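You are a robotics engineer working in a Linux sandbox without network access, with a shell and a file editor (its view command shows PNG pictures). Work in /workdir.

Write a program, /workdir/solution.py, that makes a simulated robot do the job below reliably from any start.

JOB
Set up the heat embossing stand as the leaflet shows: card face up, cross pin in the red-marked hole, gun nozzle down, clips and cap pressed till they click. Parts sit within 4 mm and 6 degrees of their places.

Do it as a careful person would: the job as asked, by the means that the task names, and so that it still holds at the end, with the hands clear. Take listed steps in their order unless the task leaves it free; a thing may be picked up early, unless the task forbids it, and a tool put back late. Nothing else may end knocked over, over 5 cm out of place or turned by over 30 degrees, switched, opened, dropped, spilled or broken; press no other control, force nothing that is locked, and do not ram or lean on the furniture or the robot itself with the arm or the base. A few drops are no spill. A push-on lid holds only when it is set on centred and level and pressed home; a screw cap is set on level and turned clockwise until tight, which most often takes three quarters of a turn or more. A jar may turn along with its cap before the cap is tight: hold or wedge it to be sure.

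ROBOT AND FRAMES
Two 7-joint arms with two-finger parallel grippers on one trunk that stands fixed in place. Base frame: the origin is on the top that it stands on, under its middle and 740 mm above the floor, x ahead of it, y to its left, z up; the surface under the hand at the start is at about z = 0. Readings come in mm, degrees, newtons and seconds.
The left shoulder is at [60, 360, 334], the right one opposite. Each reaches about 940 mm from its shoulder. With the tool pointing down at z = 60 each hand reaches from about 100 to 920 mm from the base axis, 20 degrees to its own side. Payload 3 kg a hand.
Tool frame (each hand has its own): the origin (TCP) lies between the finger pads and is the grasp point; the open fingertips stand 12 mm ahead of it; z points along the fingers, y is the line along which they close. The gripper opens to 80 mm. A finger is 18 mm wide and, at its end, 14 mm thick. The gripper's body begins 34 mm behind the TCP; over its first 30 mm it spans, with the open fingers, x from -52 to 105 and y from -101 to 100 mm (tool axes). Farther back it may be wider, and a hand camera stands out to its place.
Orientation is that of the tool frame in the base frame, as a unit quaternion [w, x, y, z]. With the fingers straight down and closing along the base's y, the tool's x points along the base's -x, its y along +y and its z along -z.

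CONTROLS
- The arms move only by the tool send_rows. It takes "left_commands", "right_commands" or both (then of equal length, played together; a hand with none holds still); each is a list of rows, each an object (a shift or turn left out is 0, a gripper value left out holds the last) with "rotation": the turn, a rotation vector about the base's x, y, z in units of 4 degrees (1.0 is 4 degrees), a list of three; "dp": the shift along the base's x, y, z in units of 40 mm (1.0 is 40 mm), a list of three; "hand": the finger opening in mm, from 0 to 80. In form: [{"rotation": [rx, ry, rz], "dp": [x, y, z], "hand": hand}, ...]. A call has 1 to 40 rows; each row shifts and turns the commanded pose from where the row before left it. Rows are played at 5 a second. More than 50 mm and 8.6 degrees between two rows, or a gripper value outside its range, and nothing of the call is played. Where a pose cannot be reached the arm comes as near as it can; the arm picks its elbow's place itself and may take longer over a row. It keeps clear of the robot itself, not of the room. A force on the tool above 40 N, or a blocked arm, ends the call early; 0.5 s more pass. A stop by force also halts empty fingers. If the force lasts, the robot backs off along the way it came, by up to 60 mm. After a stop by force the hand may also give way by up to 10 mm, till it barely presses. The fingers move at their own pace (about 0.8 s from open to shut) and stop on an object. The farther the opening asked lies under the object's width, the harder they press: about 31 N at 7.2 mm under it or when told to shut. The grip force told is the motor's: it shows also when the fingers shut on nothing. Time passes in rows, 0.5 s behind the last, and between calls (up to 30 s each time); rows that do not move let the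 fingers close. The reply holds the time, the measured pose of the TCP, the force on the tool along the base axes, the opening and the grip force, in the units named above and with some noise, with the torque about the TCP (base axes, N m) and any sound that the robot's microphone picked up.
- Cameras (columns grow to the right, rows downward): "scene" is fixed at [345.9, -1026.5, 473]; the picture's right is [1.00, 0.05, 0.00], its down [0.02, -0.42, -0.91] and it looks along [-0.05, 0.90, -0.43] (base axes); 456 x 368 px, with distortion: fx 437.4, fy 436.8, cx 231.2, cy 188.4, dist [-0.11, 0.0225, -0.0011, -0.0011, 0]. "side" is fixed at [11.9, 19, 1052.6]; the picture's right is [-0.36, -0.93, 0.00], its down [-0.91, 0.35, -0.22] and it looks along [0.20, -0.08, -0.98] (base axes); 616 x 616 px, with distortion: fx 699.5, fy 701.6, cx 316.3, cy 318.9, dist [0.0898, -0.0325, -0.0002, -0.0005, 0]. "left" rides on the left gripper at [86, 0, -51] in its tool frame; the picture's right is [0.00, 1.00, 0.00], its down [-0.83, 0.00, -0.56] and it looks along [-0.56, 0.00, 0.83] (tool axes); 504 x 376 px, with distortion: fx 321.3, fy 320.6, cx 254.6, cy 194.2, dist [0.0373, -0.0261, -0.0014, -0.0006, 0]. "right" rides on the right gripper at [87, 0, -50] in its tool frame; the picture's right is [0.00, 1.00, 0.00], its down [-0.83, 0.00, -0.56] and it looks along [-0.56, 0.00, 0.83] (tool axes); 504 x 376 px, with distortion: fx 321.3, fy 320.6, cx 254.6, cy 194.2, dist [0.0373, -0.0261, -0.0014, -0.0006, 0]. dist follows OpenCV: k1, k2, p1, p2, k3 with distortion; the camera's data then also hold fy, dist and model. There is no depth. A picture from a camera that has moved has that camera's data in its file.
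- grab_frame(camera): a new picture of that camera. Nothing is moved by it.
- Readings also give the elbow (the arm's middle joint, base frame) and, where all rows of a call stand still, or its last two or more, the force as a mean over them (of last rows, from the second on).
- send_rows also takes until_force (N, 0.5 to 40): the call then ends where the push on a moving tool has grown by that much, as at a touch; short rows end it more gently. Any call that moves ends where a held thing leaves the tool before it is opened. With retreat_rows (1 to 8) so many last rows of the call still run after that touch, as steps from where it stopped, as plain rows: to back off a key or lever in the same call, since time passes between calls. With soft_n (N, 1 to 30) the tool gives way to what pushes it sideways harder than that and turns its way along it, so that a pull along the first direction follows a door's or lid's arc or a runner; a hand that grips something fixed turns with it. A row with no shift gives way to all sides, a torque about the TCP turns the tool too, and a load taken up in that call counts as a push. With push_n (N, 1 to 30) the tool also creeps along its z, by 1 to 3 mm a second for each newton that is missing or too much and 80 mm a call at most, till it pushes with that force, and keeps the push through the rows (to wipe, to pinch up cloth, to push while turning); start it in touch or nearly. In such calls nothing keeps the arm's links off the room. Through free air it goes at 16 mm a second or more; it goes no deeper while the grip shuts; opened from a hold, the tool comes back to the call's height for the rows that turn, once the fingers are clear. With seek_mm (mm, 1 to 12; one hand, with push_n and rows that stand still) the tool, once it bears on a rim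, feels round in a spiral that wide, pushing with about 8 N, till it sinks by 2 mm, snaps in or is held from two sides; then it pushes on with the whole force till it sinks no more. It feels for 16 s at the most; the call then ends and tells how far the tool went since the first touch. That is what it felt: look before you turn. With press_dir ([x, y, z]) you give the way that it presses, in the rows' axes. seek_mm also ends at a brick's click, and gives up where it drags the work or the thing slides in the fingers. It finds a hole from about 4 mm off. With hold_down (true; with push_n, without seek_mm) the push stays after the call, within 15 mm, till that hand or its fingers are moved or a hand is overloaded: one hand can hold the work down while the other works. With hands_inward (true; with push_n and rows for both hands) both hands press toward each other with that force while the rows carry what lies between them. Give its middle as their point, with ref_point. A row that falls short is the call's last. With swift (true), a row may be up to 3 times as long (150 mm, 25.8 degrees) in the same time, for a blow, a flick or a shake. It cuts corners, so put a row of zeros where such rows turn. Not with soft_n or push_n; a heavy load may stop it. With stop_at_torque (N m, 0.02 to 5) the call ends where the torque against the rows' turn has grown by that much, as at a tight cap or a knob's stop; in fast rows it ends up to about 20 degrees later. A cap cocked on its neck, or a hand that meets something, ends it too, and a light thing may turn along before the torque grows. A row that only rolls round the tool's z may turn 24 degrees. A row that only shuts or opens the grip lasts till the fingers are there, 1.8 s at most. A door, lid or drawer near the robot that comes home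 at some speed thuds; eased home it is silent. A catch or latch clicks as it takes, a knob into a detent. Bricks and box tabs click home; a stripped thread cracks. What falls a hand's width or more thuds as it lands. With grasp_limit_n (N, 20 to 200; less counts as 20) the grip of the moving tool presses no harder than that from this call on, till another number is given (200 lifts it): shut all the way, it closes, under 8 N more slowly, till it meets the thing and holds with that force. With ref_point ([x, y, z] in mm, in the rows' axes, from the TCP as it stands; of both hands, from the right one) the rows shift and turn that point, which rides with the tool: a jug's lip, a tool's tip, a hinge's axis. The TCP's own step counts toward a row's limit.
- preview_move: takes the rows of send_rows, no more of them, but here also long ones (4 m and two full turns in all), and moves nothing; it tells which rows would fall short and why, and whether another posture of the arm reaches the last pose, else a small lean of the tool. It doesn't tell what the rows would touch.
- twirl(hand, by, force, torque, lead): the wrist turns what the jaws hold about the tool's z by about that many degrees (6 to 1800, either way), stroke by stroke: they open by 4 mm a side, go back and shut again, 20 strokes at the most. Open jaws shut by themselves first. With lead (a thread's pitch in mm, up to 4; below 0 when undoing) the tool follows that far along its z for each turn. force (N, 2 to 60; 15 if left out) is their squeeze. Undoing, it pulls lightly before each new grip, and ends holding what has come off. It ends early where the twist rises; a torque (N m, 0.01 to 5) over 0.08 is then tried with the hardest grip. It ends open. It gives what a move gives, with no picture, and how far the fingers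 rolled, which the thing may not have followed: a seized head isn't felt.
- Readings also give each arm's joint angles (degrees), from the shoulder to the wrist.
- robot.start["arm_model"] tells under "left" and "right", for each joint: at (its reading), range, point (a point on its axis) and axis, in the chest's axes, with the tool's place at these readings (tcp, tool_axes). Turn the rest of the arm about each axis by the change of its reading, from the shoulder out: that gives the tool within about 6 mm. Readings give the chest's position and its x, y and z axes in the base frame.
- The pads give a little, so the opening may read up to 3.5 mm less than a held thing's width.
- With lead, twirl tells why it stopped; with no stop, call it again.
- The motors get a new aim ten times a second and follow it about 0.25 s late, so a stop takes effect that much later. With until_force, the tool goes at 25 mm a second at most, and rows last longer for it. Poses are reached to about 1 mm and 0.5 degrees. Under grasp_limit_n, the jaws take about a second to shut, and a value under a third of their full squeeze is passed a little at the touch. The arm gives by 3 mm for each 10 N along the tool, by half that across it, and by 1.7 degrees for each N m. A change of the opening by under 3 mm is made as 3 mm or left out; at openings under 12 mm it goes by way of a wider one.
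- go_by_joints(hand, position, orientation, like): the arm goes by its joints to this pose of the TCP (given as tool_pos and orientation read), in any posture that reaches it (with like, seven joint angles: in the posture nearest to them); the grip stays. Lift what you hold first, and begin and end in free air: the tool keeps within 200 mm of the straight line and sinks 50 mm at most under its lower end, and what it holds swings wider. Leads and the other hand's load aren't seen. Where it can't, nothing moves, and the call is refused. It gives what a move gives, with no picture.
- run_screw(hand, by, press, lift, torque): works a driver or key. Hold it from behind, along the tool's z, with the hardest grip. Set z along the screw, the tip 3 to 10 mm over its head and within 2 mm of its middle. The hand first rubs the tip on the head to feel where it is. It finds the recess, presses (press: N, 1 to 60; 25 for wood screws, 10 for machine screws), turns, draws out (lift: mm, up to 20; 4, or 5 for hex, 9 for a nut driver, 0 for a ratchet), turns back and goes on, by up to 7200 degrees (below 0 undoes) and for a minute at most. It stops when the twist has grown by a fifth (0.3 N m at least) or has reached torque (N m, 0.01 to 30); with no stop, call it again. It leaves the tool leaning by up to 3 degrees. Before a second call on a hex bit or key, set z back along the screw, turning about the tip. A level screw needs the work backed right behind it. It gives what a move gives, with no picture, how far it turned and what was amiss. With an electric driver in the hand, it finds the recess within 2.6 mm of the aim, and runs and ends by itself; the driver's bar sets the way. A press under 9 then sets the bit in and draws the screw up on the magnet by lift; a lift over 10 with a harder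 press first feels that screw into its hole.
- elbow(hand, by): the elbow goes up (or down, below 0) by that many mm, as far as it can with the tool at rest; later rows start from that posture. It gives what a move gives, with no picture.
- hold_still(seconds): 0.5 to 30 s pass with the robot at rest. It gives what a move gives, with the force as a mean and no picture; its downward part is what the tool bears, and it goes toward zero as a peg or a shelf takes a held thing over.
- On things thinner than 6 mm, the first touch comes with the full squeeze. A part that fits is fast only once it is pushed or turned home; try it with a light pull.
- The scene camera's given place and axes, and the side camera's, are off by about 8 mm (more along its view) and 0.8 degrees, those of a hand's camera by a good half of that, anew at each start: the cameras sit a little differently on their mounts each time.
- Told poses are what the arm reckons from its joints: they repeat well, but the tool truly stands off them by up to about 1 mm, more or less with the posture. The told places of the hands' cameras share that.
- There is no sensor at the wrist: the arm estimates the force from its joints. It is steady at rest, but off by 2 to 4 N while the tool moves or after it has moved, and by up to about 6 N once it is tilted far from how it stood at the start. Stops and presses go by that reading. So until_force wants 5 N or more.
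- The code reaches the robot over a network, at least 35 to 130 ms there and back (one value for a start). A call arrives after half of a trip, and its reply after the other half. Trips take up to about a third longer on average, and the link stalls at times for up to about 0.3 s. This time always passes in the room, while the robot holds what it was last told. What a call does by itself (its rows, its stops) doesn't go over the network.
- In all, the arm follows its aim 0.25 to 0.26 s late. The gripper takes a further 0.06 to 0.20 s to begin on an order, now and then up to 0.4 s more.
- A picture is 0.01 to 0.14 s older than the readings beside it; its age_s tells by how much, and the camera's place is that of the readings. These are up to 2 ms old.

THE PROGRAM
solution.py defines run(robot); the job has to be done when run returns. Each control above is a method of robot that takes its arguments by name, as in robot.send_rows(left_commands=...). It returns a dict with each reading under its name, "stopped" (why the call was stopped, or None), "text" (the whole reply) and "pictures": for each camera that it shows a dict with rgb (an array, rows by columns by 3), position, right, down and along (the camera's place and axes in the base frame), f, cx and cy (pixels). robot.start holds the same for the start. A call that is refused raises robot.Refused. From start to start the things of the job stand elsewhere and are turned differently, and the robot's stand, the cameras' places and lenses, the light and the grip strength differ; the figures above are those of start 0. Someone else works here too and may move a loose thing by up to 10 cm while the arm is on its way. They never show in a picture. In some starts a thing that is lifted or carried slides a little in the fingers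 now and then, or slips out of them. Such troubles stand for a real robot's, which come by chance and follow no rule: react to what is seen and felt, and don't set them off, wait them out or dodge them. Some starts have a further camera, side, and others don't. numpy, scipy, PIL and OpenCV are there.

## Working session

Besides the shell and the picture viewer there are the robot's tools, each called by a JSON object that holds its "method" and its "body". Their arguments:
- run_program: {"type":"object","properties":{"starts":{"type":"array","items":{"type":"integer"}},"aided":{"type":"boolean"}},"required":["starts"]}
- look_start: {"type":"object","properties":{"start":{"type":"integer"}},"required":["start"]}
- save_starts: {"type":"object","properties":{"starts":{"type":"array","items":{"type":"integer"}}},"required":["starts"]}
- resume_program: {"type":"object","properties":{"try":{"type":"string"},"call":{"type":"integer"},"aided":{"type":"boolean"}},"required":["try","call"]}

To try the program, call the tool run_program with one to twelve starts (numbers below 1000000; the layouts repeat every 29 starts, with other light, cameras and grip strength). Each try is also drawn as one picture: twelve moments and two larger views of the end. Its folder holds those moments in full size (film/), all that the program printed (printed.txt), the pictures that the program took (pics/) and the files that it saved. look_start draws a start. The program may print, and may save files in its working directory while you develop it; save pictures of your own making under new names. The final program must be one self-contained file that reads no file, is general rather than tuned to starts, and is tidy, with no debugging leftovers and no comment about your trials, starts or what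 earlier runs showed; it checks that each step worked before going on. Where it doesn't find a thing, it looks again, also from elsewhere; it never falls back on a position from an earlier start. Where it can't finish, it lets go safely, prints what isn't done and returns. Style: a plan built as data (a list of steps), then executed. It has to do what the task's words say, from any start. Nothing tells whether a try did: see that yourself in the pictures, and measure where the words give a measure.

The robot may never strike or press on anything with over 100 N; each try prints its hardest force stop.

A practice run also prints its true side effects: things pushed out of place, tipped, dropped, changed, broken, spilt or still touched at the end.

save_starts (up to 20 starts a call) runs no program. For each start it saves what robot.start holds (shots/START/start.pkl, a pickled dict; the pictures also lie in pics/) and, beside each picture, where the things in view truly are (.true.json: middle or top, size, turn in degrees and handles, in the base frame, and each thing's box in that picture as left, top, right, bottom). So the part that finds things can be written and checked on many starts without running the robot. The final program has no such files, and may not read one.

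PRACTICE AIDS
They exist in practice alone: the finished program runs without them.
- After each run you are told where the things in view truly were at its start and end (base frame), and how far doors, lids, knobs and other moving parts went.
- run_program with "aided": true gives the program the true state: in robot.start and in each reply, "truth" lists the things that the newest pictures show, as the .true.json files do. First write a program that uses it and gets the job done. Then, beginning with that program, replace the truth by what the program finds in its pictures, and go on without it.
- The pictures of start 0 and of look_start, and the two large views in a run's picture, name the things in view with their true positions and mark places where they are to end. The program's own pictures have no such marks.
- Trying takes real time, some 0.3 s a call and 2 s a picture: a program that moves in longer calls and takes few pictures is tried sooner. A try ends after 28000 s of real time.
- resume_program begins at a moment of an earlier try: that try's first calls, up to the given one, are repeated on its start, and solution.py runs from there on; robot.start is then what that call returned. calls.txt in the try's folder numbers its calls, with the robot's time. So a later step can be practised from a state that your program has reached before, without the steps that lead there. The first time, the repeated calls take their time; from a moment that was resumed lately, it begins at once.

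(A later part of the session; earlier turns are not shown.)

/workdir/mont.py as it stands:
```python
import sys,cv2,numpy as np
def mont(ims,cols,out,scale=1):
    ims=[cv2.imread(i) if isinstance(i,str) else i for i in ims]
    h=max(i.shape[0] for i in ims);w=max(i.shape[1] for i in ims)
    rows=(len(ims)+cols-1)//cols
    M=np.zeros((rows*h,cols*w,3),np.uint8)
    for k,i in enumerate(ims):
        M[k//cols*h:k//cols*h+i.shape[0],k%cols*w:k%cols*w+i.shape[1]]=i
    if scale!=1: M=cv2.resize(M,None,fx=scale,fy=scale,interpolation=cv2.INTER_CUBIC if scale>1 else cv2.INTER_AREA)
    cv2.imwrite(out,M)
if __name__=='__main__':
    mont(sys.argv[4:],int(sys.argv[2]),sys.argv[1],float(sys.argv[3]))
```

```bash
cd /workdir; cat src/e_arm.py; cat dev.py; cat dbg.py; cat build.py; cat res.py
```

```text
# ---------------------------------------------------------------- moving an arm

def posture(side, tools):
    """For tool poses, about how an arm with its elbow up stands: its reach and its three wrist joints."""
    shoulder, axis = SHOULDER * [1, side, 1], tools[..., :3, 2]
    flange = wrist = tools[..., :3, 3] - 212 * axis
    for _ in range(4):
        out, reach = unit(wrist - shoulder), distance(wrist, shoulder)
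        normal = unit(np.cross(Z, out))
        droop = (np.arccos(np.clip((reach ** 2 + 47600) / (786 * reach), -1, 1)) + 0.21)[..., None]
        forearm = np.cos(droop) * out - np.sin(droop) * np.cross(out, normal)
        back = unit(dot(forearm, axis)[..., None] * axis - forearm + 0.7 * np.cross(normal, axis))
        wrist = flange + 88 * back
    spin = side * np.degrees(np.arctan2(dot(back, tools[..., :3, 1]), dot(back, tools[..., :3, 0])))
    bend = np.degrees(np.arctan2(-dot(forearm, back), dot(forearm, axis)))
    return reach, angle(np.cross(axis, back), normal), bend, (spin + 225) % 360 - 180


def strain(value, easy, limit):
    """Nothing while a value is easy, rising to one at its limit, and endless beyond."""
    share = np.maximum((value - easy) / (limit - easy), 0)
    return np.where(share > 1, np.inf, share ** 2)


def awkwardness(side, tools):
    reach, roll, bend, spin = posture(side, tools)
    clearance = distance(carry(tools, -110 * Z)[..., :2], SHOULDER[:2] * [1, -side])
    return (2 * strain(clearance, 280, 140) + 2 * strain(reach, 560, 705) + 3 * strain(reach, 380, 250)
            + 2 * strain(roll, 40, 150) + 3 * strain(bend, 25, -24) + strain(np.abs(spin), 0, 156)
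            + 2 * strain(angle(tools[..., :3, 2], -Z), 0, 100))


def line(start, end, length=45, degrees=8, twist=0):
    """Poses from start to end in even steps, with so many whole extra turns about the tool's z."""
    bow = swing(start[:3, 2], end[:3, 2])
    roll = turn_between(turn(bow) @ start, end) @ end[:3, 2] + 360 * twist
    count = int(max(distance(start[:3, 3], end[:3, 3]) / length, np.hypot(np.linalg.norm(bow), roll) / degrees)) + 1
    return [frame((turn(share * bow) @ start @ turn(share * roll * Z))[:3, :3],
                  start[:3, 3] + share * (end[:3, 3] - start[:3, 3])) for share in np.arange(1, count + 1) / count]


def sweep(side, start, end):
    """The line from start to end that keeps the last joint of the wrist within its range."""
    def excursion(poses):
        return np.abs(np.unwrap(posture(side, np.array([start] + poses))[3], period=360)).max()

    return min((line(start, end, twist=twist) for twist in (0, 1, -1)), key=excursion)


def backed(tool, length):
    return tool @ shift(-length * Z)


def near(a, b, length, degrees):
    return distance(a[:3, 3], b[:3, 3]) < length and np.linalg.norm(turn_between(a, b)) < degrees


class Linkage:
    """The joints of an arm, as the robot describes them."""

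    def __init__(self, start, name):
        self.model = {key: np.array(value, float) for key, value in start["arm_model"][name].items()}
        self.chest = frame(np.transpose(start["chest axes"]), start["chest position"])

    def stand(self, joints):
        """The axis of each joint, a point on each axis, and the tool's pose."""
        model, pose, axes, points = self.model, self.chest, [], []
        for axis, point, change in zip(model["axis"], model["point"], joints - model["at"]):
            axes.append(pose[:3, :3] @ axis)
            points.append(carry(pose, point))
            pose = pose @ turn(change * axis, point)
        return np.array(axes), np.array(points), pose @ frame(model["tool_axes"].T, model["tcp"])

    def forearm(self, joints, poses):
        """Points from elbow to wrist at each pose of a path, which the arm follows by the least turning.

        None if a joint would pass its range or whip round: there is no telling where the elbow goes then.
        """
        low, high = self.model["range"].T
        track = []
        for pose in poses:
            before = joints
            for _ in range(3):
                axes, points, tool = self.stand(joints)
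                rates = np.c_[np.radians(np.cross(axes, tool[:3, 3] - points)), axes].T
                joints = joints + np.linalg.pinv(rates) @ np.r_[pose[:3, 3] - tool[:3, 3], turn_between(tool, pose)]
            if np.abs(joints - before).max() > 28 or np.maximum(low - joints, joints - high).max() > 6:
                return None
            track.append(np.linspace(points[3], points[4], len(FOREARM)))
        return np.array(track)


class Arm:
    """One arm with its hand and camera."""

    def __init__(self, robot, name):
        self.robot, self.name, self.side, self.linkage = robot, name, SIDES[name], Linkage(robot.start, name)
        self.mount, self.load, self.span, self.clicks, self.shunned = Mount(), None, 0, 0, []
        self.parking = frame(DOWN[:3, :3], [560, 360 * self.side, 470])
        self.bias, self.looks = np.zeros(3), 0
        self.read(robot.start)
        self.view(robot.start)

    def read(self, reply):
        w, x, y, z = reply[self.name + "_orientation"]
        self.pose = frame(Rotation.from_quat([x, y, z, w]).as_matrix(), reply[self.name + "_tool_pos"] + self.bias)
        self.gap = reply[self.name + "_finger_gap"]
        self.elbow, self.joints = np.array(reply[self.name + "_elbow"]), np.array(reply[self.name + "_joint angles"])
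        return reply

    def view(self, reply):
        """The reply's picture; its place also shows the bias of the tool's told position."""
        view = View(reply["pictures"][self.name], self.gap, self.mount)
        self.looks += 1
        change = (view.tool[:3, 3] - self.pose[:3, 3]) / self.looks
        self.bias, self.pose = self.bias + change, shift(change) @ self.pose
        return view

    def look(self):
        self.send([{}] * 2)
        return self.view(self.robot.grab_frame(camera=self.name))

    def rows(self, poses):
        return [{"dp": ((b[:3, 3] - a[:3, 3]) / 40).tolist(), "rotation": (turn_between(a, b) / 4).tolist()}
                for a, b in zip([self.pose] + poses, poses)]

    def send(self, rows, **options):
        """Play rows; tell whether the call was stopped."""
        try:
            reply = self.read(self.robot.send_rows(**{self.name + "_commands": rows}, **options))
        except self.robot.Refused as refusal:
            raise Trouble(f"the {self.name} arm refused a move ({refusal})") from refusal
        self.clicks += any(sound in str(reply.get("heard")) for sound in ("snap", "click"))
        if self.load and self.gap < max(self.span - 6, 1):
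            part, self.load = self.load, None
            body = Body(part.kind.shape, self.pose @ part.in_hand)
            part.body, part.lost = body.moved(shift((20 - body.middle[2]) * Z)), True
            raise Trouble(f"the {part.name} has left the fingers")
        return reply["stopped"] is not None

    def reaches(self, poses, obstacles):
        """Whether the arm can follow these poses from where it is, with its forearm clear of the obstacles."""
        track = self.linkage.forearm(self.joints, [self.pose] + poses)
        if track is None:
            return False
        spare = np.min([body.gap(track.reshape(-1, 3)) for body in obstacles], 0).reshape(len(track), -1) - FOREARM
        if (spare < np.minimum(spare[0] - 10, 0)).any():
            return False
        rows = self.rows(poses[::-len(poses) // 39][::-1])
        try:
            reply = self.robot.preview_move(**{self.name + "_commands": rows})
        except self.robot.Refused:
            return False
        return not any("would fall short" in key for key in reply)

    def follow(self, poses, opening=None):
        """Go through free air."""
        rows = self.rows(poses)
        if opening:
            rows[0]["hand"] = float(opening)
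        for first in range(0, len(rows), 40):
            if self.send(rows[first:first + 40]):
                raise Trouble(f"the {self.name} arm was stopped on its way")
        if not near(self.pose, poses[-1], 4, 2) and near(self.pose, poses[-1], 30, 10):
            self.send(self.rows(line(self.pose, poses[-1], 10)) + [{}])
        if not near(self.pose, poses[-1], 6, 3):
            raise Trouble(f"the {self.name} arm fell short")

    def raise_elbow(self):
        """The elbow swivels aside from move to move; bring it back over the line from shoulder to wrist."""
        shoulder = SHOULDER * [1, self.side, 1]
        if abs((self.elbow - shoulder) @ unit(np.cross(Z, carry(self.pose, -212 * Z) - shoulder))) > 70:
            with suppress(self.robot.Refused):
                self.read(self.robot.elbow(hand=self.name, by=300))

    def untwist(self):
        """At the parking pose, undo the twist that the joints have gathered."""
        if np.abs(self.joints - PARKED_JOINTS).max() > 25:
            with suppress(self.robot.Refused):
                self.read(self.robot.go_by_joints(hand=self.name, position=self.parking[:3, 3].tolist(),
                                                  orientation=[0, 0, 1, 0], like=PARKED_JOINTS))

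    def settle(self, pose, tip):
        """Come to rest at a pose close by, as exactly as the arm can at this point of the tool's frame."""
        for within in np.arange(0.4, 0.9, 0.07):
            if near(self.pose @ shift(tip), pose @ shift(tip), within, within):
                return
            if self.send(self.rows(line(self.pose, pose, 4, 2)) + [{}], until_force=12):
                return

    def feel(self, pose, step=2.0, force=7):
        """Go straight toward a pose till something is touched; tell whether it was."""
        return self.send(self.rows(line(self.pose, pose, max(step, distance(self.pose[:3, 3], pose[:3, 3]) / 39))),
                         until_force=force)

    def wiggle(self, axes):
        """Bear lightly along the third axis and circle a little, so that a part held up on a rim drops in."""
        pressed = shift(2 * axes[:, 2]) @ self.pose
        self.send(self.rows([shift(radius * axes @ [np.cos(phase), np.sin(phase), 0])
                             @ turn(0.6 * radius * np.sin(1.5 * phase) * axes[:, 2], pressed[:3, 3]) @ pressed
                             for radius in (0.7, 1.4) for phase in np.arange(10) * np.pi / 5] + [pressed]),
                  until_force=20)

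    def press(self, direction, step=1.0):
        """Push along a direction till a click is heard or the force stops the arm, then ease off."""
        start, clicks = self.pose, self.clicks
        for depth in np.arange(2 * step, 24, 2 * step):
            if self.send([{"dp": (step / 40 * direction).tolist()}] * 2):
                return
            if self.clicks > clicks:
                break
        lead = depth - (self.pose[:3, 3] - start[:3, 3]) @ direction
        self.send([{"dp": (-lead / 40 * direction).tolist()}, {}])

    def open(self, opening):
        self.load = None
        self.send([{"hand": float(min(opening, 80))}] + [{}] * 2)

    def shut(self, squeeze=200):
        self.send([{"hand": 0.0}] + [{}] * 3, grasp_limit_n=squeeze)

    def aimed(self, point, heading, tilt, length):
        """The tool pose that shows a point in the middle of the picture, from so far."""
        tool = turn(heading * Z) @ turn(tilt * Y) @ DOWN
        return shift(point - carry(tool @ CAMERA, length * Z)) @ tool


import sys,glob,json,pickle,os,time,types
import numpy as np, cv2
from mont import mont
def source(): return ''.join(open(f).read() for f in sorted(glob.glob('/workdir/src/*.py')))
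open('/workdir/main.py','w').write(source())
from main import *
import main
CAMT=frame(np.array([[0,1,0],[-0.826,0,-0.564],[-0.564,0,0.826]]).T,[86.5,0,-50.5])
def loadpic(f):
    j=json.load(open(f[:-4]+'.json')); j['rgb']=cv2.imread(f)[:,:,::-1].copy(); return j
def survey(run):
    s=int(run.split('start')[1]); st=pickle.load(open(f'shots/{s%29}/start.pkl','rb')); out={}
    for h in SIDES:
        q=st[h+'_orientation']; tool=frame(Rotation.from_quat(q[1:]+q[:1]).as_matrix(),st[h+'_tool_pos']); m=Mount()
        out[h]=[]
        for f in sorted(glob.glob(f'runs/{run}/pics/*_{h}.png'),key=lambda f:int(os.path.basename(f).split('_')[0]))[1:]:
            j=loadpic(f); out[h].append(View(j,st[h+'_finger_gap'],m))
    f=glob.glob(f'runs/{run}/**/truth.json',recursive=True)
    if f: return out,json.load(open(f[0]))
    T={}
    for f in glob.glob(f'shots/{s%29 if s>39 else s}/pics/*.true.json'):
        j=json.load(open(f)); j=j if isinstance(j,list) else [v for v in j.values() if isinstance(v,list)][0]
        for t in j:
            if 'centre' in t: T[t['name'],tuple(t['centre'])]=t
    return {h:out[h][:6] for h in out},list(T.values())
def draw(view,bodies,others=(),size=450,extra=None,pad=15):
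    P=[view.edges(b,others)[0] for b in bodies]+([extra] if extra is not None else []); P=np.vstack(P)
    if len(P)<3: return None
    uv=view.project(P)[0]; H,W=view.image.shape[:2]
    lo=np.maximum(uv.min(0)-pad,0).astype(int); hi=np.minimum(uv.max(0)+pad,[W,H]).astype(int); S=size/max(hi-lo)
    im=(255*(view.image[lo[1]:hi[1],lo[0]:hi[0],::-1]/255.)**.7).astype(np.uint8); im=cv2.resize(im,None,fx=S,fy=S,interpolation=cv2.INTER_CUBIC)
    for q in uv: cv2.circle(im,tuple(((q-lo+.5)*S*4-2).astype(int)),4,(0,255,0),-1,cv2.LINE_AA,2)
    return im
np.set_printoptions(precision=2,suppress=True,linewidth=200)
def calibrated(run):
    V,T=survey(run); b=[x for x in T if x['name']=='stand base'][0]['centre']
    for h in V: find_cast(V[h][:4]); find_fingers(finger_view(V[h]))
    allv=V['left']+V['right']; return V,allv,T,calibrate(Body(BASE,shift([b[0],b[1],9])),allv)
def dims(make,par,cases,reach=(3,2,2),spread=(3,3,3,.01,.01,3)):
    "make(par)->Shape; cases: list of (pose,views,others). fits par"
    from scipy.optimize import least_squares
    par=dict(par); keys=list(par); cases=[list(c) for c in cases]
    for pix in reach:
        sh=make(par); A=[];B=[]; res=[]
        alt=[make({**par,k:par[k]+1e-3}) for k in keys]
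        for a in alt: a.step=sh.step
        H=np.eye(len(keys))*1e-2; gsum=np.zeros(len(keys))
        for c in cases:
            body=fit(Body(sh,c[0]),c[1],spread,c[2],pix); c[0]=body.pose; rows=[];O=[];W=[]
            for v in c[1]:
                e=carry(inverse(body.pose),v.eye); P0,T0,out=sh.contour(e); P=carry(body.pose,P0); ok=v.sees(P,body,c[2])
                if ok.sum()<2: continue
                alts=[a.contour(e)[0] for a in alt]
                if any(len(x)!=len(P0) for x in alts): continue
                uv,n,g=v.trace(P[ok],T0[ok]@body.pose[:3,:3].T); o,cl=v.search(uv,n,pix)
                J=np.array([dot((x-P0)[ok]@body.pose[:3,:3].T,g)/1e-3 for x in alts]).T
                rows.append(np.c_[J,levers(P[ok],g,body.middle)]);O.append(o);W.append(cl/(1+(o/.5)**2))
            if not rows: continue
            R=np.vstack(rows);O=np.concatenate(O);W=np.concatenate(W); n=len(keys); res.append(O[W>.1])
            M=R.T*W@R+np.diag([0]*n+list(4/np.array(spread)**2)); g=R.T*W@O; K=M[:n,n:]@np.linalg.inv(M[n:,n:])
            H+=M[:n,:n]-K@M[n:,:n]; gsum+=g[:n]-K@g[n:]
        st=np.linalg.solve(H,gsum)*1.3; par={k:par[k]+d for k,d in zip(keys,st)}
    sd=np.sqrt(np.diag(np.linalg.inv(H)))*.5
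    print('med %.2f'%np.median(abs(np.concatenate(res))),' '.join(f'{k}={par[k]:.2f}±{s:.2f}' for k,s in zip(keys,sd)))
    return par,cases

def shape_of(n): return BASE if n=='base' else KINDS['clip' if 'clip' in n else n].shape
def records(run):
    R=pickle.load(open(glob.glob(f'runs/{run}/**/rec.pkl',recursive=True)[0],'rb'))
    files=sorted([f for f in glob.glob(f'runs/{run}/pics/*.png') if not os.path.basename(f).startswith('000_')],key=lambda f:int(os.path.basename(f).split('_')[0]))
    casts={}
    def view(i):
        d=R['views'][i]; h=files[i].split('_')[-1]
        if h not in casts:
            m=Mount(); find_cast([View(loadpic(f),80,m) for f in [f for f in files if f.endswith(h)][:4]]); casts[h]=m.cast
        return View(loadpic(files[i]),d['gap'],Mount(d['mount'],casts[h]))
    for r in R['rec']: r['bodies']={k:Body(shape_of(k),p) for k,p in r['poses'].items()}
    return R['rec'],view


# ======== DEBUG
PROFILE = False
DROPS = 0
import time as _time, traceback as _tb
np.set_printoptions(precision=1, suppress=True, linewidth=200)
_T = {'truth': [], 't': 0, 'n': 0, 'seen': set()}
_NAMES = {'tile': 'white tile', 'card': 'powdered card', 'column': 'square column', 'pin': 'cross pin', 'holder': 'holder arm', 'cap': 'column cap',
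          'gun': 'heat gun', 'first clip': 'red clip', 'second clip': 'red clip', 'base': 'stand base'}
def _err(part):
    if part.lost: return 'lost'
    key = _NAMES.get(part.name, part.name.replace(' pot', ' powder pot'))
    c = [t for t in _T['truth'] if key in t['name']]
    if not c: return f'at{part.body.middle} lean {angle(part.body.pose[:3,2],Z):.1f}'
    t = min(c, key=lambda t: distance(part.body.middle, t['centre']))
    return f"e{part.body.middle - t['centre']} lean {angle(part.body.pose[:3,2],-Z if part.name=='pin' else Z):.1f}/{t['tilt']}" + (f" yaw {np.degrees(np.arctan2(part.body.pose[1,0],part.body.pose[0,0])):.1f}/{t['yaw']:.0f}" if len(getattr(part.kind,'spins',()))<3 else '')
def _log(*a): open('log.txt', 'a').write(' '.join(f"[{_T['n']} {_T['t']:.0f}] {' '.join(map(str, a))}".split()).replace('[ ', '[') + '\n')
_print = print
def print(*a): _log('PRINT', *a); _print(*a)
class _Robot:
    def __init__(s, r): s.r = r; s.start = r.start; s.Refused = r.Refused; _T['truth'] = r.start.get('truth', [])
    def __getattr__(s, k):
        def call(**kw):
            _T['n'] += 1
            rep = getattr(s.r, k)(**kw)
            if k == 'grab_frame': new = rep.get('truth', []); _T['truth'] = new + [t for t in _T['truth'] if not any(n['name'] == t['name'] for n in new)]
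            _T['t'] = rep.get('t', _T['t']); old = _T.get('rep'); _T['rep'] = rep if 'left_elbow' in rep else old
            if 'left_elbow' in rep: _T['elbow'] = np.maximum(_T.get('elbow', -999), [rep['left_elbow'][1], -rep['right_elbow'][1], -min(rep['left_elbow'][2], rep['right_elbow'][2])])
            if 'left_elbow' in rep and k != 'preview_move' and rep['left_elbow'][1] > 432: _log('    WIDE', k, np.round(rep['left_elbow']), np.round(rep['left_tool_pos']), np.round(rep['left_joint angles']))
            if k == 'go_by_joints': h = kw['hand']; _log('    joints', h, np.round(old[h + '_joint angles']), '->', np.round(rep[h + '_joint angles']), round(rep['t'] - old['t'], 1), 's', np.round(rep[h + '_tool_pos']))
            if k == 'elbow': h = kw['hand']; _log('    elbow', h, np.round(old[h + '_elbow']), '->', np.round(rep[h + '_elbow']), np.round(rep[h + '_joint angles']), 'tool moved', round(distance(np.array(old[h + '_tool_pos']), rep[h + '_tool_pos']), 1))
            for key in rep:
                if key not in s.start and key not in ('truth',):
                    if 'hand out of reach' in key and k == 'elbow' or key.startswith(('stops so far', 'hardest press', 'taken', 'stopped in')) or 'allow a turn' in key or 'mean force' in key: continue
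                    if 'force on the tool' not in key and (k != 'preview_move' or 'short' in key): _log('   ', k, key, '=', str(rep[key])[:150], *([rep['left_contact_force'][2], rep['right_contact_force'][2]] if key == 'heard' else []))
            if rep.get('stopped') and 'as much as was asked' not in rep['stopped']: _log('    STOPPED', rep['stopped'][:160])
            return rep
        return call
def _wrap(owner, name, after):
    f = owner[name] if isinstance(owner, dict) else getattr(owner, name)
    def g(*a, **k):
        t0 = _time.process_time(); r = f(*a, **k); _T['cpu'] = _time.process_time() - t0; after(r, *a, **k); return r
    owner.__setitem__(name, g) if isinstance(owner, dict) else setattr(owner, name, g)
def _tool(p): return f"{p[:3,3].round()} tilt {angle(p[:3,2],-Z):.0f} cam {np.degrees(np.arctan2(p[1,0],p[0,0])):.0f}"
def _leg(r, scene, part, place, *a):
    r and _log('leg', part.name, r.arm.name, _tool(r.taking), '->', _tool(r.leaving), 'STAGE' if r.place is not place else '', f"{_T['cpu']:.1f}s")
_wrap(globals(), 'best_leg', _leg)
_wrap(Scene, 'refine', lambda r, s, p, v: _log('  refine', '' if r else 'NO', p.name, _err(p), f"{agreement(p.body,[v],s.others(p)):.2f}", len(p.views)))
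_wrap(Scene, 'track', lambda r, s, v: _log('  track', *[f"{p.name} {_err(p)} {agreement(p.body,v,s.others(p)):.2f} |" for p in (s.base, *[q for q in s.parts.values() if q.place and q.kind.play])]))
_wrap(Scene, 'confirm', lambda r, s, p, v: _log('  confirm', 'ok' if r else 'NO', p.name, _err(p), f"{agreement(p.body,v,s.others(p)):.2f}"))
_wrap(Scene, 'measure_load', lambda r, s, arm, v: _log('  load', arm.load.name, _err(arm.load), f"{agreement(arm.load.body,[v],s.others(arm.load)):.2f}"))
_REC = []; _VIEWS = []
def _rec(tag, s, p, v):
    _REC.append(dict(tag=tag, n=_T['n'], name=p.name, view=v.index, mount=v.mount.pose, tool=v.tool, gap=v.gap,
                     poses={q.name: q.body.pose for q in (s.base, *s.parts.values()) if not q.lost}, truth=_T['truth']))
def _look(v, arm): v.index = len(_VIEWS); _VIEWS.append(dict(tool=v.tool, gap=v.gap, mount=v.mount))
_wrap(Arm, 'look', _look)
_wrap(Scene, 'refine', lambda r, s, p, v: _rec('refine', s, p, v))
_wrap(Scene, 'track', lambda r, s, v: v and _rec('track', s, s.base, v[-1]))
_wrap(Scene, 'confirm', lambda r, s, p, v: v and _rec('confirm', s, p, v[-1]))
_wrap(Scene, 'measure_load', lambda r, s, arm, v: _rec('load', s, arm.load, v))
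_wrap(Scene, "note", lambda r, s, p, *a: _log('  find', p.name, _err(p)))
def _feel(r, arm, pose, *a, **k):
    rep = _T['rep']; r and _log('  feel', 'touch' if r else 'free', arm.pose[:3,3] - pose[:3,3], 'F', rep[arm.name + '_contact_force'], 'gap', arm.gap)
_wrap(Arm, 'feel', _feel)
def _fore(r, link, joints, poses):
    _T['track'] = r
    if r is None: _log('    forecast none', len(poses), np.round(joints), _tool(poses[-1]))
_wrap(Linkage, 'forearm', _fore)
def _reach(r, arm, poses, obstacles):
    t = _T['track']
    if t is not None:
        spare = np.min([b.gap(t.reshape(-1, 3)) for b in obstacles], 0).reshape(len(t), -1) - FOREARM
        if spare.min() < 0: _log('    forecast tight', r, spare.min(0), t[spare.min(1).argmin(), spare.min(0).argmin()], _tool(poses[-1]))
        _T['forecast'] = t[-1, 0]
_wrap(Arm, 'reaches', _reach)
_raise = Arm.raise_elbow
def _raising(arm):
    if distance(_T['forecast'], arm.elbow) > 25: _log('    forecast off', _T['forecast'], arm.elbow)
    _raise(arm)
Arm.raise_elbow = _raising
_wrap(globals(), 'feel_home', lambda r, *a: _log(f'  short {r:.1f}'))
_wrap(Arm, 'wiggle', lambda r, arm, *a: _log('  wiggle', arm.pose[:3,3], _T['rep'][arm.name + '_contact_force']))
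_wrap(Arm, 'shut', lambda r, arm, *a: _log('  shut', arm.gap, np.round(_T['rep'][arm.name + '_joint angles']), np.round(posture(arm.side, arm.pose)) - [0,0,0,45]))
_wrap(Arm, 'settle', lambda r, arm, pose, *a: _log('  settle', arm.pose[:3,3] - pose[:3,3], np.round(_T['rep'][arm.name + '_joint angles']), np.round(posture(arm.side, arm.pose)) - [0,0,0,45]))
_make_plan = make_plan
def make_plan(scene, views):
    import pickle
    plan = _make_plan(scene, views)
    return [s for s in plan if not ONLY or any(k in s.part.name for k in ONLY)]
_run = run
def run(robot):
    import cProfile, resource; pr = cProfile.Profile(_time.process_time) if PROFILE else None
    try: pr.runcall(_run, _Robot(robot)) if pr else _run(_Robot(robot))
    except Exception as e: _log('EXC', repr(e) if isinstance(e, Trouble) else _tb.format_exc()[-700:])
    import pickle; pickle.dump(dict(rec=_REC, views=[{**v, 'mount': v['mount'].pose} for v in _VIEWS]), open('rec.pkl', 'wb'))
    pr and pr.dump_stats('prof.out')
    _log('cpu', round(_time.process_time()), 'MB', resource.getrusage(0).ru_maxrss // 1000, 'elbow', _T['elbow'].round())
_inspect = inspect
def inspect(scene): _log('inspect'); _inspect(scene)
_follow = Arm.follow
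def _dropping(arm, poses, opening=None):
    import inspect as _i
    if 'drops' not in _T:
        rng = _T['rng'] = np.random.default_rng(int(abs(arm.robot.start['left_tool_pos'][1]) * 10) + DROPS)
        pool = DROP_POOL or list(KINDS); _T['drops'] = list(rng.choice(pool, min(DROPS, len(pool)), replace=False)); DROPS and _log('PRINT drops', *_T['drops'])
    key = arm.load and arm.load.name.replace('first ', '').replace('second ', '')
    if key in _T['drops'] and len(poses) > 3 and 'travel' in [f.function for f in _i.stack()[:4]]:
        _T['drops'].remove(key); k = _T['rng'].integers(1, len(poses) + 1); _follow(arm, poses[:k]); part = arm.load
        _log('PRINT forced drop', key, (arm.pose @ part.in_hand)[:3, 3].round())
        arm.load = None; arm.send([{'hand': arm.gap + 6}, {}, {}, {}]); arm.load = part; arm.shut()
        return _follow(arm, poses[k:] or poses[-1:])
    _follow(arm, poses, opening)
Arm.follow = _dropping
DROP_POOL = ["cap", "holder", "gun", "column"]
import sys,glob
s=''.join(open(f).read() for f in sorted(glob.glob('/workdir/src/*.py')))
if 'final' not in sys.argv: s+=open('/workdir/dbg.py').read()+f'ONLY = {sys.argv[1:]}\n'
compile(s,'s','exec'); open('/workdir/solution.py','w').write(s); print(len(s.split('\n')),'lines')
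import sys,glob,re
"res.py run: short report"
for d in sorted(glob.glob(f'runs/{sys.argv[1]}_start*'),key=lambda d:int(d.split('start')[1])):
    try: L=open(d+'/log.txt').read().split('\n')
    except Exception: print(d,'no log'); continue
    print('==',d, 'legs',sum('shut' in l and 'PRINT' not in l for l in L),'wiggles',sum('wiggle' in l for l in L),'previews short',sum('preview_move' in l for l in L), 'forecast',[sum('forecast '+k in l for l in L) for k in ('none','tight','off')],'stage',sum('STAGE' in l for l in L), L[-2])
    last=None; n=0
    for l in L:
        if re.search('PRINT|EXC|STOPPED|leant|out of reach',l):
            k=l.split('] ',1)[-1]
            if k!=last and 'held thing' not in k and 'elbow' not in k and n<int(sys.argv[2] if len(sys.argv)>2 else 9): print('  ',l[:170]); n+=1
            last=k
```

```bash
cd /workdir; grep -n "" runs/050_start128/log.txt | sed -n 14,75p | cut -c1-190; ls runs/050_start128/pics | grep png | tr '\n' ' '; cat ov.py | head -30
```

```text
14:[62 92] refine tile e[-0.6 -0.1 -0. ] lean 0.0/0 yaw -91.3/179 0.76 13
15:[62 92] leg tile right [514. 56. 26.] tilt 24 cam 179 -> [401. -146. 39.] tilt 24 cam -90 8.0s
16:[68 107] shut 55.0 [26. 48. 14. 94. 5. 58. 36.] [603. 16. 60. 32.]
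17:[72 113] load tile e[-0. -0.4 -0.8] lean 1.0/0 yaw 0.0/-90 0.83
18:[72 113] track base e[-0.1 -0.4 -1.4] lean 0.0/0 yaw 0.2/-90 0.57 |
19:[73 116] settle [0.1 -0. 0.1] [20. 19. 16. 142. -39. 42. -20.] [380. 22. 39. -36.]
20:[74 118] feel touch [0.2 0.4 2.3] F [-1.6, -1.4, -0.5] gap 55.0
21:[74 118] short 0.3
22:[78 122] track base e[-0.2 -0.7 -1.4] lean 0.0/0 yaw 0.0/-90 0.60 |
23:[78 122] confirm ok tile e[-0.2 -0.3 -1.2] lean 0.2/0 yaw 0.1/-90 0.93
24:[78 122] leg card left [379. 104. 33.] tilt 12 cam 90 -> [402. -166. 45.] tilt 12 cam 90 0.1s
25:[86 131] refine card e[-0.4 0. -0.9] lean 0.0/0 yaw -0.0/-90 0.83 13
26:[86 131] leg card left [380. 105. 32.] tilt 12 cam 90 -> [402. -166. 45.] tilt 12 cam 90 0.1s
27:[92 138] shut 53.1 [38. 20. 0. 146. -25. 23. -28.] [360. 12. 22. -40.]
28:[94 141] send_rows heard = thud -1.6 0.6
29:[94 141] STOPPED stopped in row 9 (left hand): the held thing left the tool; the commanded pose is now the measured one
30:[96 144] PRINT Trying again, as the card has left the fingers.
31:[108 158] track base e[-0.7 -0.2 -0.6] lean 0.0/0 yaw 0.0/-90 0.72 |
32:[108 158] find card lost
33:[127 184] joints left [27. -12. -24. 110. -5. 81. 4.] -> [-0. -11. 0. 111. -0. 80. 0.] 1.6 s [560. 360. 470.]
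34:[143 197] find card e[102.1 -248.4 8.3] lean 11.1/17 yaw 1.9/-50
35:[143 197] leg card right [475. -282. 45.] tilt 2 cam -88 -> [401. -165. 46.] tilt 12 cam -90 0.1s
36:[149 208] refine card e[104.3 -249. 10. ] lean 0.0/17 yaw 0.1/-50 0.38 1
37:[149 208] leg card right [477. -280. 47.] tilt 12 cam -90 -> [401. -165. 46.] tilt 12 cam -90 0.1s
38:[155 221] shut 0.0 [22. 18. -11. 147. -26. 19. -53.] [357. 16. 20. -64.]
39:[157 224] PRINT Trying again, as the fingers shut to 0 mm, which does not fit the card.
40:[165 233] track base e[-0.4 -0.4 -1.8] lean 0.0/0 yaw 0.0/-90 0.63 |
41:[165 233] confirm NO card e[104.3 -249. 10. ] lean 0.0/17 yaw 0.1/-50 0.23
42:[177 253] track base e[-0.2 -0.4 -2.1] lean 0.0/0 yaw -0.1/-90 0.67 |
43:[177 253] find card lost
44:[213 290] find card lost
45:[216 301] preview_move left hand would fall short = row 29, 30, 31, 32 (row 29: the arm would meet the other arm; short by 4.0 mm and 0.0 degrees; no clear posture reaches the last pose f
46:[217 301] preview_move left hand would fall short = row 27, 28, 29 (row 27: the arm would meet the other arm; short by 14.0 mm and 4.0 degrees; no clear posture reaches the last pose from
47:[218 301] preview_move left hand would fall short = row 31, 32, 33, 34, 35 (row 31: the arm would meet the other arm; short by 17.0 mm and 7.0 degrees; no clear posture reaches the last p
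48:[219 301] preview_move left hand would fall short = row 33, 34, 35, 36 (row 33: the arm would meet the robot's body; short by 36.0 mm and 7.0 degrees; no clear posture reaches the last po
49:[220 301] preview_move left hand would fall short = row 26 (row 26: the arm would meet the other arm; short by 21.0 mm and 2.0 degrees; no clear posture reaches the last pose from here; i
50:[221 301] preview_move left hand would fall short = row 27 (row 27: the arm would meet the other arm; short by 25.0 mm and 2.0 degrees; no clear posture reaches the last pose from here; i
51:[222 301] preview_move left hand would fall short = row 27 (row 27: the arm would meet the other arm; short by 21.0 mm and 5.0 degrees; no clear posture reaches the last pose from here; i
52:[223 301] preview_move left hand would fall short = row 29, 30 (row 29: the arm would meet the other arm; short by 3.0 mm and 0.0 degrees; no clear posture reaches the last pose from here
53:[223 301] track base e[-0.2 -0.4 -1.1] lean 0.0/0 yaw -0.1/-90 0.00 |
54:[223 301] find card lost
55:[224 301] preview_move right hand would fall short = row 29, 30, 31, 32 (row 29: the arm would meet the other arm; short by 10.0 mm and 1.0 degrees; another posture of the arm reaches the
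56:[225 301] preview_move right hand would fall short = row 27, 28, 29 (row 27: the arm would meet the other arm; short by 18.0 mm and 5.0 degrees; another posture of the arm reaches the las
57:[226 301] preview_move right hand would fall short = row 32, 33, 34, 35 (row 32: the arm would meet the robot's body; short by 9.0 mm and 3.0 degrees; another posture of the arm reaches t
58:[227 301] preview_move right hand would fall short = row 33, 34, 35, 36 (row 33: the arm would meet the robot's body; short by 12.0 mm and 2.0 degrees; another posture of the arm reaches 
59:[228 301] preview_move right hand would fall short = row 26 (row 26: the arm would meet the other arm; short by 26.0 mm and 3.0 degrees; no clear posture reaches the last pose from here; 
60:[229 301] preview_move right hand would fall short = row 27 (row 27: the arm would meet the other arm; short by 31.0 mm and 2.0 degrees; no clear posture reaches the last pose from here; 
61:[230 301] preview_move right hand would fall short = row 27 (row 27: the arm would meet the other arm; short by 26.0 mm and 7.0 degrees; no clear posture reaches the last pose from here; 
62:[231 301] preview_move right hand would fall short = row 29, 30 (row 29: the arm would meet the other arm; short by 9.0 mm and 1.0 degrees; no clear posture reaches the last pose from her
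63:[231 301] track base e[-0.2 -0.4 -1.1] lean 0.0/0 yaw -0.1/-90 0.00 |
64:[231 301] find card lost
65:[231 301] PRINT Trying again, as the card was not found.
66:[247 327] track base e[-0.5 -0.5 -2. ] lean 0.0/0 yaw 0.0/-90 0.65 |
67:[247 327] find card lost
68:[283 367] find card e[102.2 -248.5 7.3] lean 10.5/17 yaw 1.7/-50
69:[283 367] leg card left [475. -281. 45.] tilt 14 cam 91 -> [401. -164. 45.] tilt 24 cam 90 0.1s
70:[291 382] refine card e[103.1 -246.3 20.6] lean 33.0/17 yaw -0.7/-50 0.45 1
71:[291 382] leg card left [476. -274. 64.] tilt 9 cam 89 -> [401. -152. 45.] tilt 24 cam 90 0.1s
72:[297 392] refine NO card e[103.1 -246.3 20.6] lean 33.0/17 yaw -0.7/-50 0.24 1
73:[297 392] PRINT Trying again, as the card is not where it was.
74:[311 412] track base e[-0.2 -0.5 -1.9] lean 0.0/0 yaw -0.1/-90 0.67 |
75:[311 412] find card lost
000_left.png 000_right.png 000_scene.png 000_side.png 007_left.png 011_left.png 016_left.png 020_left.png 027_right.png 032_right.png 036_right.png 041_right.png 046_right.png 051_right.png 058_left.png 063_left.png 073_right.png 086_right.png 093_right.png 102_left.png 118_left.png 123_left.png 127_left.png 132_left.png 136_left.png 141_left.png 145_left.png 153_right.png 157_right.png 161_right.png 166_right.png 173_right.png 186_right.png 191_right.png 195_right.png 199_right.png 204_right.png 211_left.png 215_left.png 219_left.png 223_left.png 230_right.png 234_right.png 238_right.png 242_right.png 265_right.png 272_left.png 278_right.png 285_left.png 289_left.png 293_left.png 297_left.png 304_right.png 308_right.png 312_right.png 316_right.png 325_left.png 331_left.png 336_left.png 342_right.png 346_right.png 353_left.png 357_left.png 361_left.png 365_left.png 372_right.png 376_right.png 380_right.png 384_right.png 403_right.png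 409_left.png 415_right.png 424_left.png 428_left.png 436_right.png 440_right.png 446_left.png 450_left.png 455_left.png 459_left.png 465_right.png 469_right.png 473_right.png 477_right.png 501_right.png 507_left.png 513_right.png 520_left.png 524_left.png 528_left.png 532_left.png 538_right.png 542_right.png 546_right.png 550_right.png from dev import *
"ov.py run cols size n[:name+name]... overlay of the records at call numbers"
rec,view=records(sys.argv[1]); show=[]
for a in sys.argv[4:]:
    n,*names=a.split(':'); rs=[r for r in rec if r['n']==int(n)]; r=rs[-1]; B=r['bodies']; names=names or [x['name'] for x in rs]
    v=view(r['view']); im=cv2.resize((255*(v.image[:,:,::-1]/255.)**.7).astype(np.uint8),None,fx=float(sys.argv[3]),fy=float(sys.argv[3]),interpolation=cv2.INTER_CUBIC); S=float(sys.argv[3])
    for k,c in zip(names,[(0,255,0),(0,255,255),(255,0,255),(255,255,0)]):
        k=[x for x in B if k in x][0]
        for q in v.project(v.edges(B[k],[b for j,b in B.items() if j!=k])[0])[0]: cv2.circle(im,tuple(((q+.5)*S*4-2).astype(int)),4,c,-1,cv2.LINE_AA,2)
    cv2.putText(im,a,(5,15),0,.5,(255,255,255)); show.append(im)
mont(show,int(sys.argv[2]),'v/s.png')
```

```bash
cd /workdir; R=runs/050_start128/pics; python3 mont.py v/s.png 3 1.0 $R/118_left.png $R/123_left.png $R/127_left.png $R/136_left.png $R/161_right.png $R/186_right.png
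```

```text
(no output)
```

View /workdir/v/s.png

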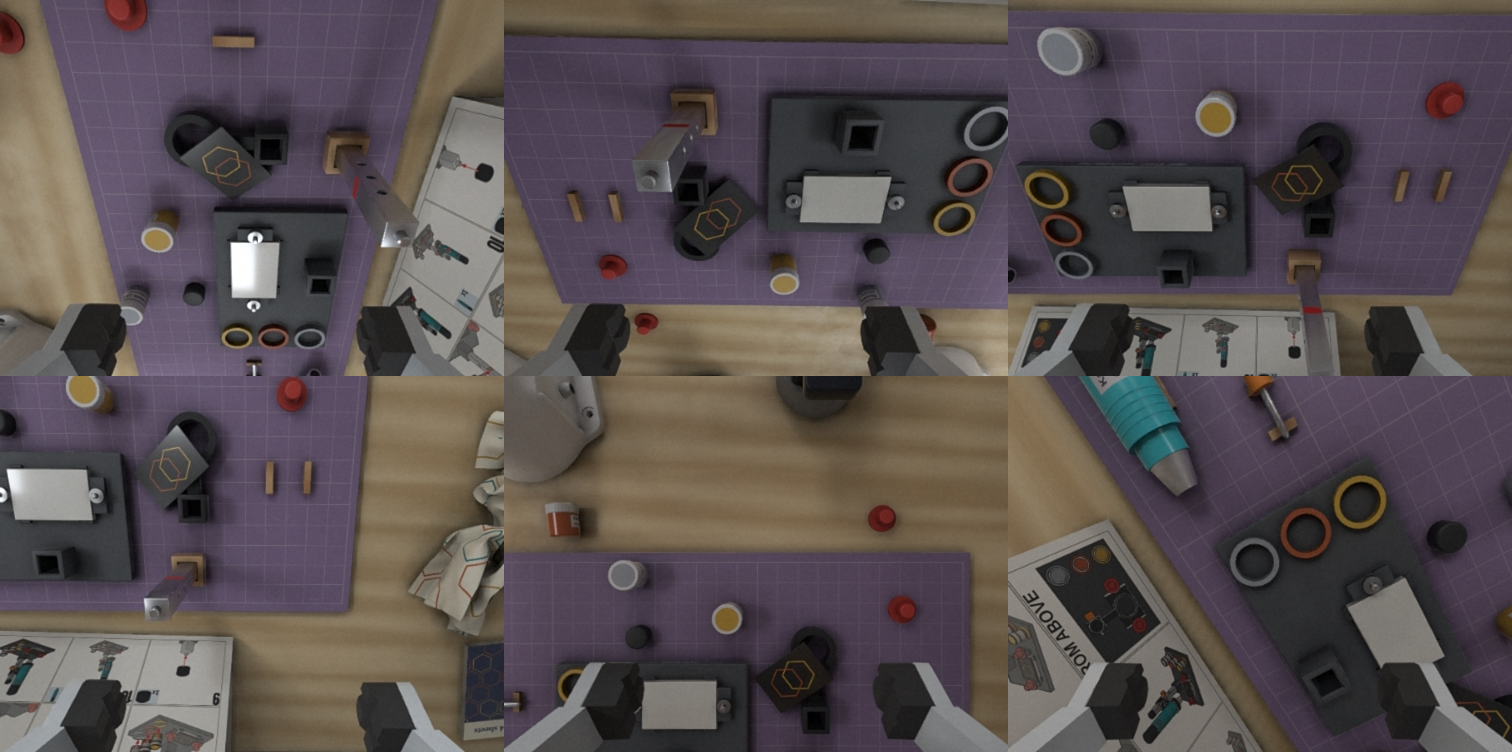

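```bash
cd /workdir; ls runs | sed 's/_start.*//' | uniq -c | tr '\n' ' '; echo; for d in runs/*; do if [ -f $d/rec.pkl ]; then n=$(grep -c "left the fingers\|not where it was\|seems to have" $d/log.txt); [ $n -gt 0 ] && echo -n "${d#runs/}:$n "; fi; done; echo; df -h /workdir | tail -1; sed -n 1,298p src/a_geometry.py
```

```text
      1 002       1 004       1 005       1 006       1 007       1 008      12 009       1 010       1 011       1 012       1 013       1 014       1 015       1 016       1 017       1 018       1 019       4 020       1 021      12 022       1 023       1 024       1 025       1 026       1 027       1 028       1 029       6 030       1 031       1 032       1 033       1 034       1 035       1 036      11 037       1 038       5 039       6 040      12 041       6 042       6 043       1 044       1 045      12 047       2 048      12 049      12 050 
015_start1:2 017_start1:2 018_start1:2 020_start1:1 020_start3:2 022_start0:1 022_start10:1 022_start2:1 022_start5:1 030_start14:2 030_start15:1 030_start16:1 037_start18:4 037_start20:2 037_start21:2 037_start23:1 037_start24:1 037_start27:1 037_start28:1 039_start19:1 040_start0:2 040_start1:1 040_start12:3 040_start2:3 040_start3:3 040_start4:4 041_start11:1 041_start16:3 041_start17:1 041_start6:2 041_start8:1 042_start10:9 042_start14:8 042_start15:2 042_start6:4 042_start7:4 042_start9:4 047_start104:3 047_start105:1 047_start112:1 049_start111:1 049_start116:1 049_start117:1 049_start120:1 049_start121:2 050_start124:1 050_start125:1 050_start126:1 050_start128:3 050_start130:2 050_start131:1 050_start132:1 050_start133:1 
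/dev/vda        252G  4.2G   77G   6% /
"""Set up the heat embossing stand as its leaflet shows.

Every part is described by a few prisms. The hand cameras find it by its colour and measure it by
fitting the edges of those prisms; the same prisms serve to plan grips and paths that touch nothing
else. Lengths are in mm, angles in degrees, forces in N; poses are 4 x 4 matrices in the base frame.
"""
import itertools
from contextlib import suppress
from copy import copy
from dataclasses import dataclass, field, replace
from functools import cache, cached_property

import cv2
import numpy as np
from scipy.spatial.transform import Rotation

X, Y, Z = np.eye(3)


class Trouble(Exception):
    """A step did not work; the text says what was seen or felt."""


# ---------------------------------------------------------------- poses

def unit(vectors):
    return vectors / np.maximum(np.linalg.norm(vectors, axis=-1, keepdims=True), 1e-9)


def dot(a, b):
    return (a * b).sum(-1)


def frame(rotation, position):
    pose = np.eye(4)
    pose[:3, :3], pose[:3, 3] = rotation, position
    return pose


def shift(vector):
    return frame(np.eye(3), vector)


def turn(vector, about=(0, 0, 0)):
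    """The turn by a rotation vector about a point."""
    rotation = cv2.Rodrigues(np.radians(vector))[0]
    return frame(rotation, about - rotation @ about)


def inverse(pose):
    return frame(pose[:3, :3].T, -pose[:3, 3] @ pose[:3, :3])


def carry(pose, points):
    """Points of a frame as seen from outside it; for a stack of poses, once for each."""
    points = np.asarray(points)
    offset = pose[..., :3, 3] if points.ndim == 1 else pose[..., None, :3, 3]
    return points @ np.swapaxes(pose[..., :3, :3], -1, -2) + offset


def turn_between(start, end):
    return np.degrees(Rotation.from_matrix(end[:3, :3] @ start[:3, :3].T).as_rotvec())


def angle(a, b):
    return np.degrees(np.arccos(np.clip(dot(a, b), -1, 1)))


def swing(a, b):
    """The shortest rotation vector that takes direction a to direction b."""
    return unit(np.cross(a, b) + 1e-7 * Y) * angle(a, b)


def distance(a, b):
    return np.linalg.norm(a - b, axis=-1)


# ---------------------------------------------------------------- shapes

@dataclass(eq=False)
class Prism:
    """A box (size along x, y) or a round body (diameter at foot, top) along its part's z."""
    round: bool
    size: tuple
    heights: tuple
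    paint: str = None
    at: tuple = (0, 0)
    bore: float = 0
    bevel: float = 0
    edges: str = "top foot side"

    @cached_property
    def middle(self):
        return np.array([*self.at, np.mean(self.heights)])

    @cached_property
    def half(self):
        across = [max(self.size)] * 2 if self.round else self.size
        return np.array([*across, np.ptp(self.heights)]) / 2

    def outline(self, share, step, bore=False):
        """Points and outward normals round the prism at a share of its height."""
        z = self.heights[0] + share * np.ptp(self.heights)
        a, b = np.array((self.bore, self.bore) if bore else self.size) / 2
        if self.round:
            radius = a + share * (b - a)
            turns = np.linspace(0, 2 * np.pi, max(10, int(6.3 * radius / step)), endpoint=False)
            normals = np.c_[np.cos(turns), np.sin(turns), 0 * turns]
            points = radius * normals
        else:
            points, normals = [], []
            for normal, along, out, half in ((X, Y, a, b), (Y, X, b, a)):
                count = int(2 * half / step) + 1
                run = (np.arange(count)[:, None] - (count - 1) / 2) * 2 * half / (count + 0.4)
                for sign in (1, -1):
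                    points.append(sign * out * normal + run * along)
                    normals.append(np.tile(sign * normal, (count, 1)))
            points, normals = np.vstack(points), np.vstack(normals)
        return points + [*self.at, z], -normals if bore else normals

    @cached_property
    def corners(self):
        return self.middle + self.half * list(itertools.product((1, -1), repeat=3))

    def skin(self, step):
        """Points all over the surface."""
        shares = np.linspace(0, 1, int(2 * self.half[2] / step) + 2)
        points = [self.outline(share, step)[0] for share in shares]
        inner = self.bore / 2 / self.half[0]
        count = int((1 - inner) * min(self.half[:2]) / step) + 1
        for share, scale in itertools.product((0, 1), (np.arange(count) + 0.5) / count):
            scale = inner + (1 - inner) * scale
            rim = self.outline(share, step / scale)[0]
            points.append(self.middle + (rim - self.middle) * [scale, scale, 1])
        return np.vstack(points)

    def contour(self, eye, step):
        """Points and tangents of the edges that may show, and whether each is an outline."""
        found = []
        for name, share, up in (("top", 1, Z), ("foot", 0, -Z)):
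            for bore in {False, self.bore > 0} if name in self.edges else ():
                points, normals = self.outline(share, step, bore)
                tangents, rays = np.cross(normals, up), eye - points
                outer = (dot(normals, rays) > 0) != (rays @ up > 0)
                if self.bevel and not bore:
                    bulge = unit(np.cross(tangents, rays))
                    bulge *= np.sign(dot(bulge, normals + up))[:, None]
                    bulge = np.where(outer[:, None], bulge, unit(normals + up))
                    points = points + self.bevel * (bulge - normals - up)
                keep = outer | (self.bevel < 1.2) | bore
                found.append((points[keep], tangents[keep], outer[keep]))
        if "side" in self.edges:
            height = 2 * self.half[2]
            count = int(height / step) + 1
            shares = 0.5 + ((np.arange(count)[:, None] + 0.5) / count - 0.5) * (0.9 - 2 * self.bevel / height)
            axis = np.array([*self.at, self.heights[0]]) + shares * height * Z
            eye = eye - [*self.at, self.heights[0]]
            if self.round:
                foot, slope = self.size[0] / 2, (self.size[1] - self.size[0]) / 2 / height
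                share = (foot + slope * eye[2]) / max(np.hypot(*eye[:2]), 1e-6)
                for sign in (1, -1) if abs(share) < 0.99 else ():
                    heading = np.arctan2(eye[1], eye[0]) + sign * np.arccos(share)
                    out = np.array([np.cos(heading), np.sin(heading), 0])
                    found.append((axis + (foot + slope * height * shares) * out,
                                  np.tile(unit(Z + slope * out), (count, 1)), np.full(count, True)))
            else:
                for signs in itertools.product((1, -1), repeat=2):
                    facing = eye[:2] * signs > self.half[:2]
                    found.append((axis + [*(self.half[:2] * signs), 0], np.tile(Z, (count, 1)),
                                  np.full(count, facing[0] != facing[1])))
        return found

    def crossing(self, starts, rays, half):
        """Where rays enter and leave an endless prism of this kind and half size."""
        if self.round:
            a, b = dot(rays, rays), dot(starts, rays)
            root = np.sqrt(np.maximum(b * b - a * (dot(starts, starts) - half[0] ** 2), 0))
            return (-b - root) / a, (-b + root) / a
        low, high = (-half - starts) / rays, (half - starts) / rays
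        return np.minimum(low, high).max(1), np.maximum(low, high).min(1)

    def hides(self, points, eye, grow):
        """Which of the points the prism, grown by so much, hides from the eye."""
        starts, rays = points - self.middle, eye - points + 1e-7
        half = self.half + grow - 0.35 * self.bevel
        if self.round:
            half[:2] -= np.ptp(self.size) / 2
        low, high = (-half[2] - starts[:, 2]) / rays[:, 2], (half[2] - starts[:, 2]) / rays[:, 2]
        enter, leave = self.crossing(starts[:, :2], rays[:, :2], half[:2])
        enter = np.maximum(np.maximum(enter, np.minimum(low, high)), 0)
        leave = np.minimum(np.minimum(leave, np.maximum(low, high)), 1)
        hidden = leave > enter
        if self.bore:
            low, high = self.crossing(starts[:, :2], rays[:, :2], np.full(2, self.bore / 2 - grow))
            hidden &= (low > enter) | (high < leave)
        return hidden

    def gap(self, points):
        """The distance of points from the prism, below zero within it."""
        over = np.abs(points - self.middle)
        if self.round:
            over = np.c_[np.hypot(over[:, 0], over[:, 1]), over[:, 2]] - self.half[1:]
        else:
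            over = over - self.half
        return np.linalg.norm(np.maximum(over, 0), axis=1) + np.minimum(over.max(1), 0)


def box(length, width, low, high, paint=None, **more):
    return Prism(False, (length, width), (low, high), paint, **more)


def tube(diameter, low, high, paint=None, top=None, **more):
    return Prism(True, (diameter, top or diameter), (low, high), paint, **more)


def hexagon(middle, radius):
    """Points and tangents along the sides of a flat hexagon, in the form of a contour."""
    normals = np.repeat([turn(heading * Z)[:3, 1] for heading in range(0, 360, 60)], 4, 0)
    tangents = np.cross(normals, Z)
    shares = np.tile([-0.36, -0.12, 0.12, 0.36], 6)[:, None]
    return middle + radius * (normals + shares * tangents), tangents, np.full(len(normals), False)


@dataclass(eq=False)
class Shape:
    """Prisms, and the edges of what is printed on them."""
    prisms: list
    marks: tuple = ()

    @cached_property
    def bounds(self):
        return (np.min([p.middle - p.half for p in self.prisms], 0),
                np.max([p.middle + p.half for p in self.prisms], 0))

    @cached_property
    def middle(self):
        return np.mean(self.bounds, 0)

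    @cached_property
    def radius(self):
        return distance(*self.bounds) / 2

    @cached_property
    def step(self):
        return 1.5 + self.radius / 25

    @cached_property
    def skin(self):
        """Points on the surface and the paint at each."""
        skins = [(prism.skin(2 * self.step), prism.paint) for prism in self.prisms]
        return (np.vstack([points for points, _ in skins]),
                np.concatenate([[paint or ""] * len(points) for points, paint in skins]))

    def contour(self, eye):
        found = [edge for prism in self.prisms for edge in prism.contour(eye, self.step)]
        return [np.concatenate(column) for column in zip(*found, *self.marks)]

    def hides(self, points, eye, grow):
        return np.any([prism.hides(points, eye, grow) for prism in self.prisms], 0)

    def gap(self, points):
        return np.min([prism.gap(points) for prism in self.prisms], 0)


@dataclass(eq=False)
class Body:
    """A shape at a pose."""
    shape: Shape
    pose: np.ndarray

    @property
    def middle(self):
        return carry(self.pose, self.shape.middle)

    @property
    def points(self):
        return carry(self.pose, self.shape.skin[0])

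    def moved(self, motion):
        return Body(self.shape, motion @ self.pose)

    def hides(self, points, eye, grow):
        back = inverse(self.pose)
        return self.shape.hides(carry(back, points), carry(back, eye), grow)

    def gap(self, points):
        """The distance of points from the body, below zero within it."""
        return self.shape.gap(carry(inverse(self.pose), points))

    def close(self, points, reach):
        """The indices of the points that may lie within reach of the body."""
        middle, half = self.middle, np.abs(self.pose[:3, :3]) @ np.ptp(self.shape.bounds, axis=0) / 2 + reach
        found = np.flatnonzero(points[:, 2] < middle[2] + half[2])
        for axis in (1, 0):
            found = found[np.abs(points[found, axis] - middle[axis]) < half[axis]]
        return found
```

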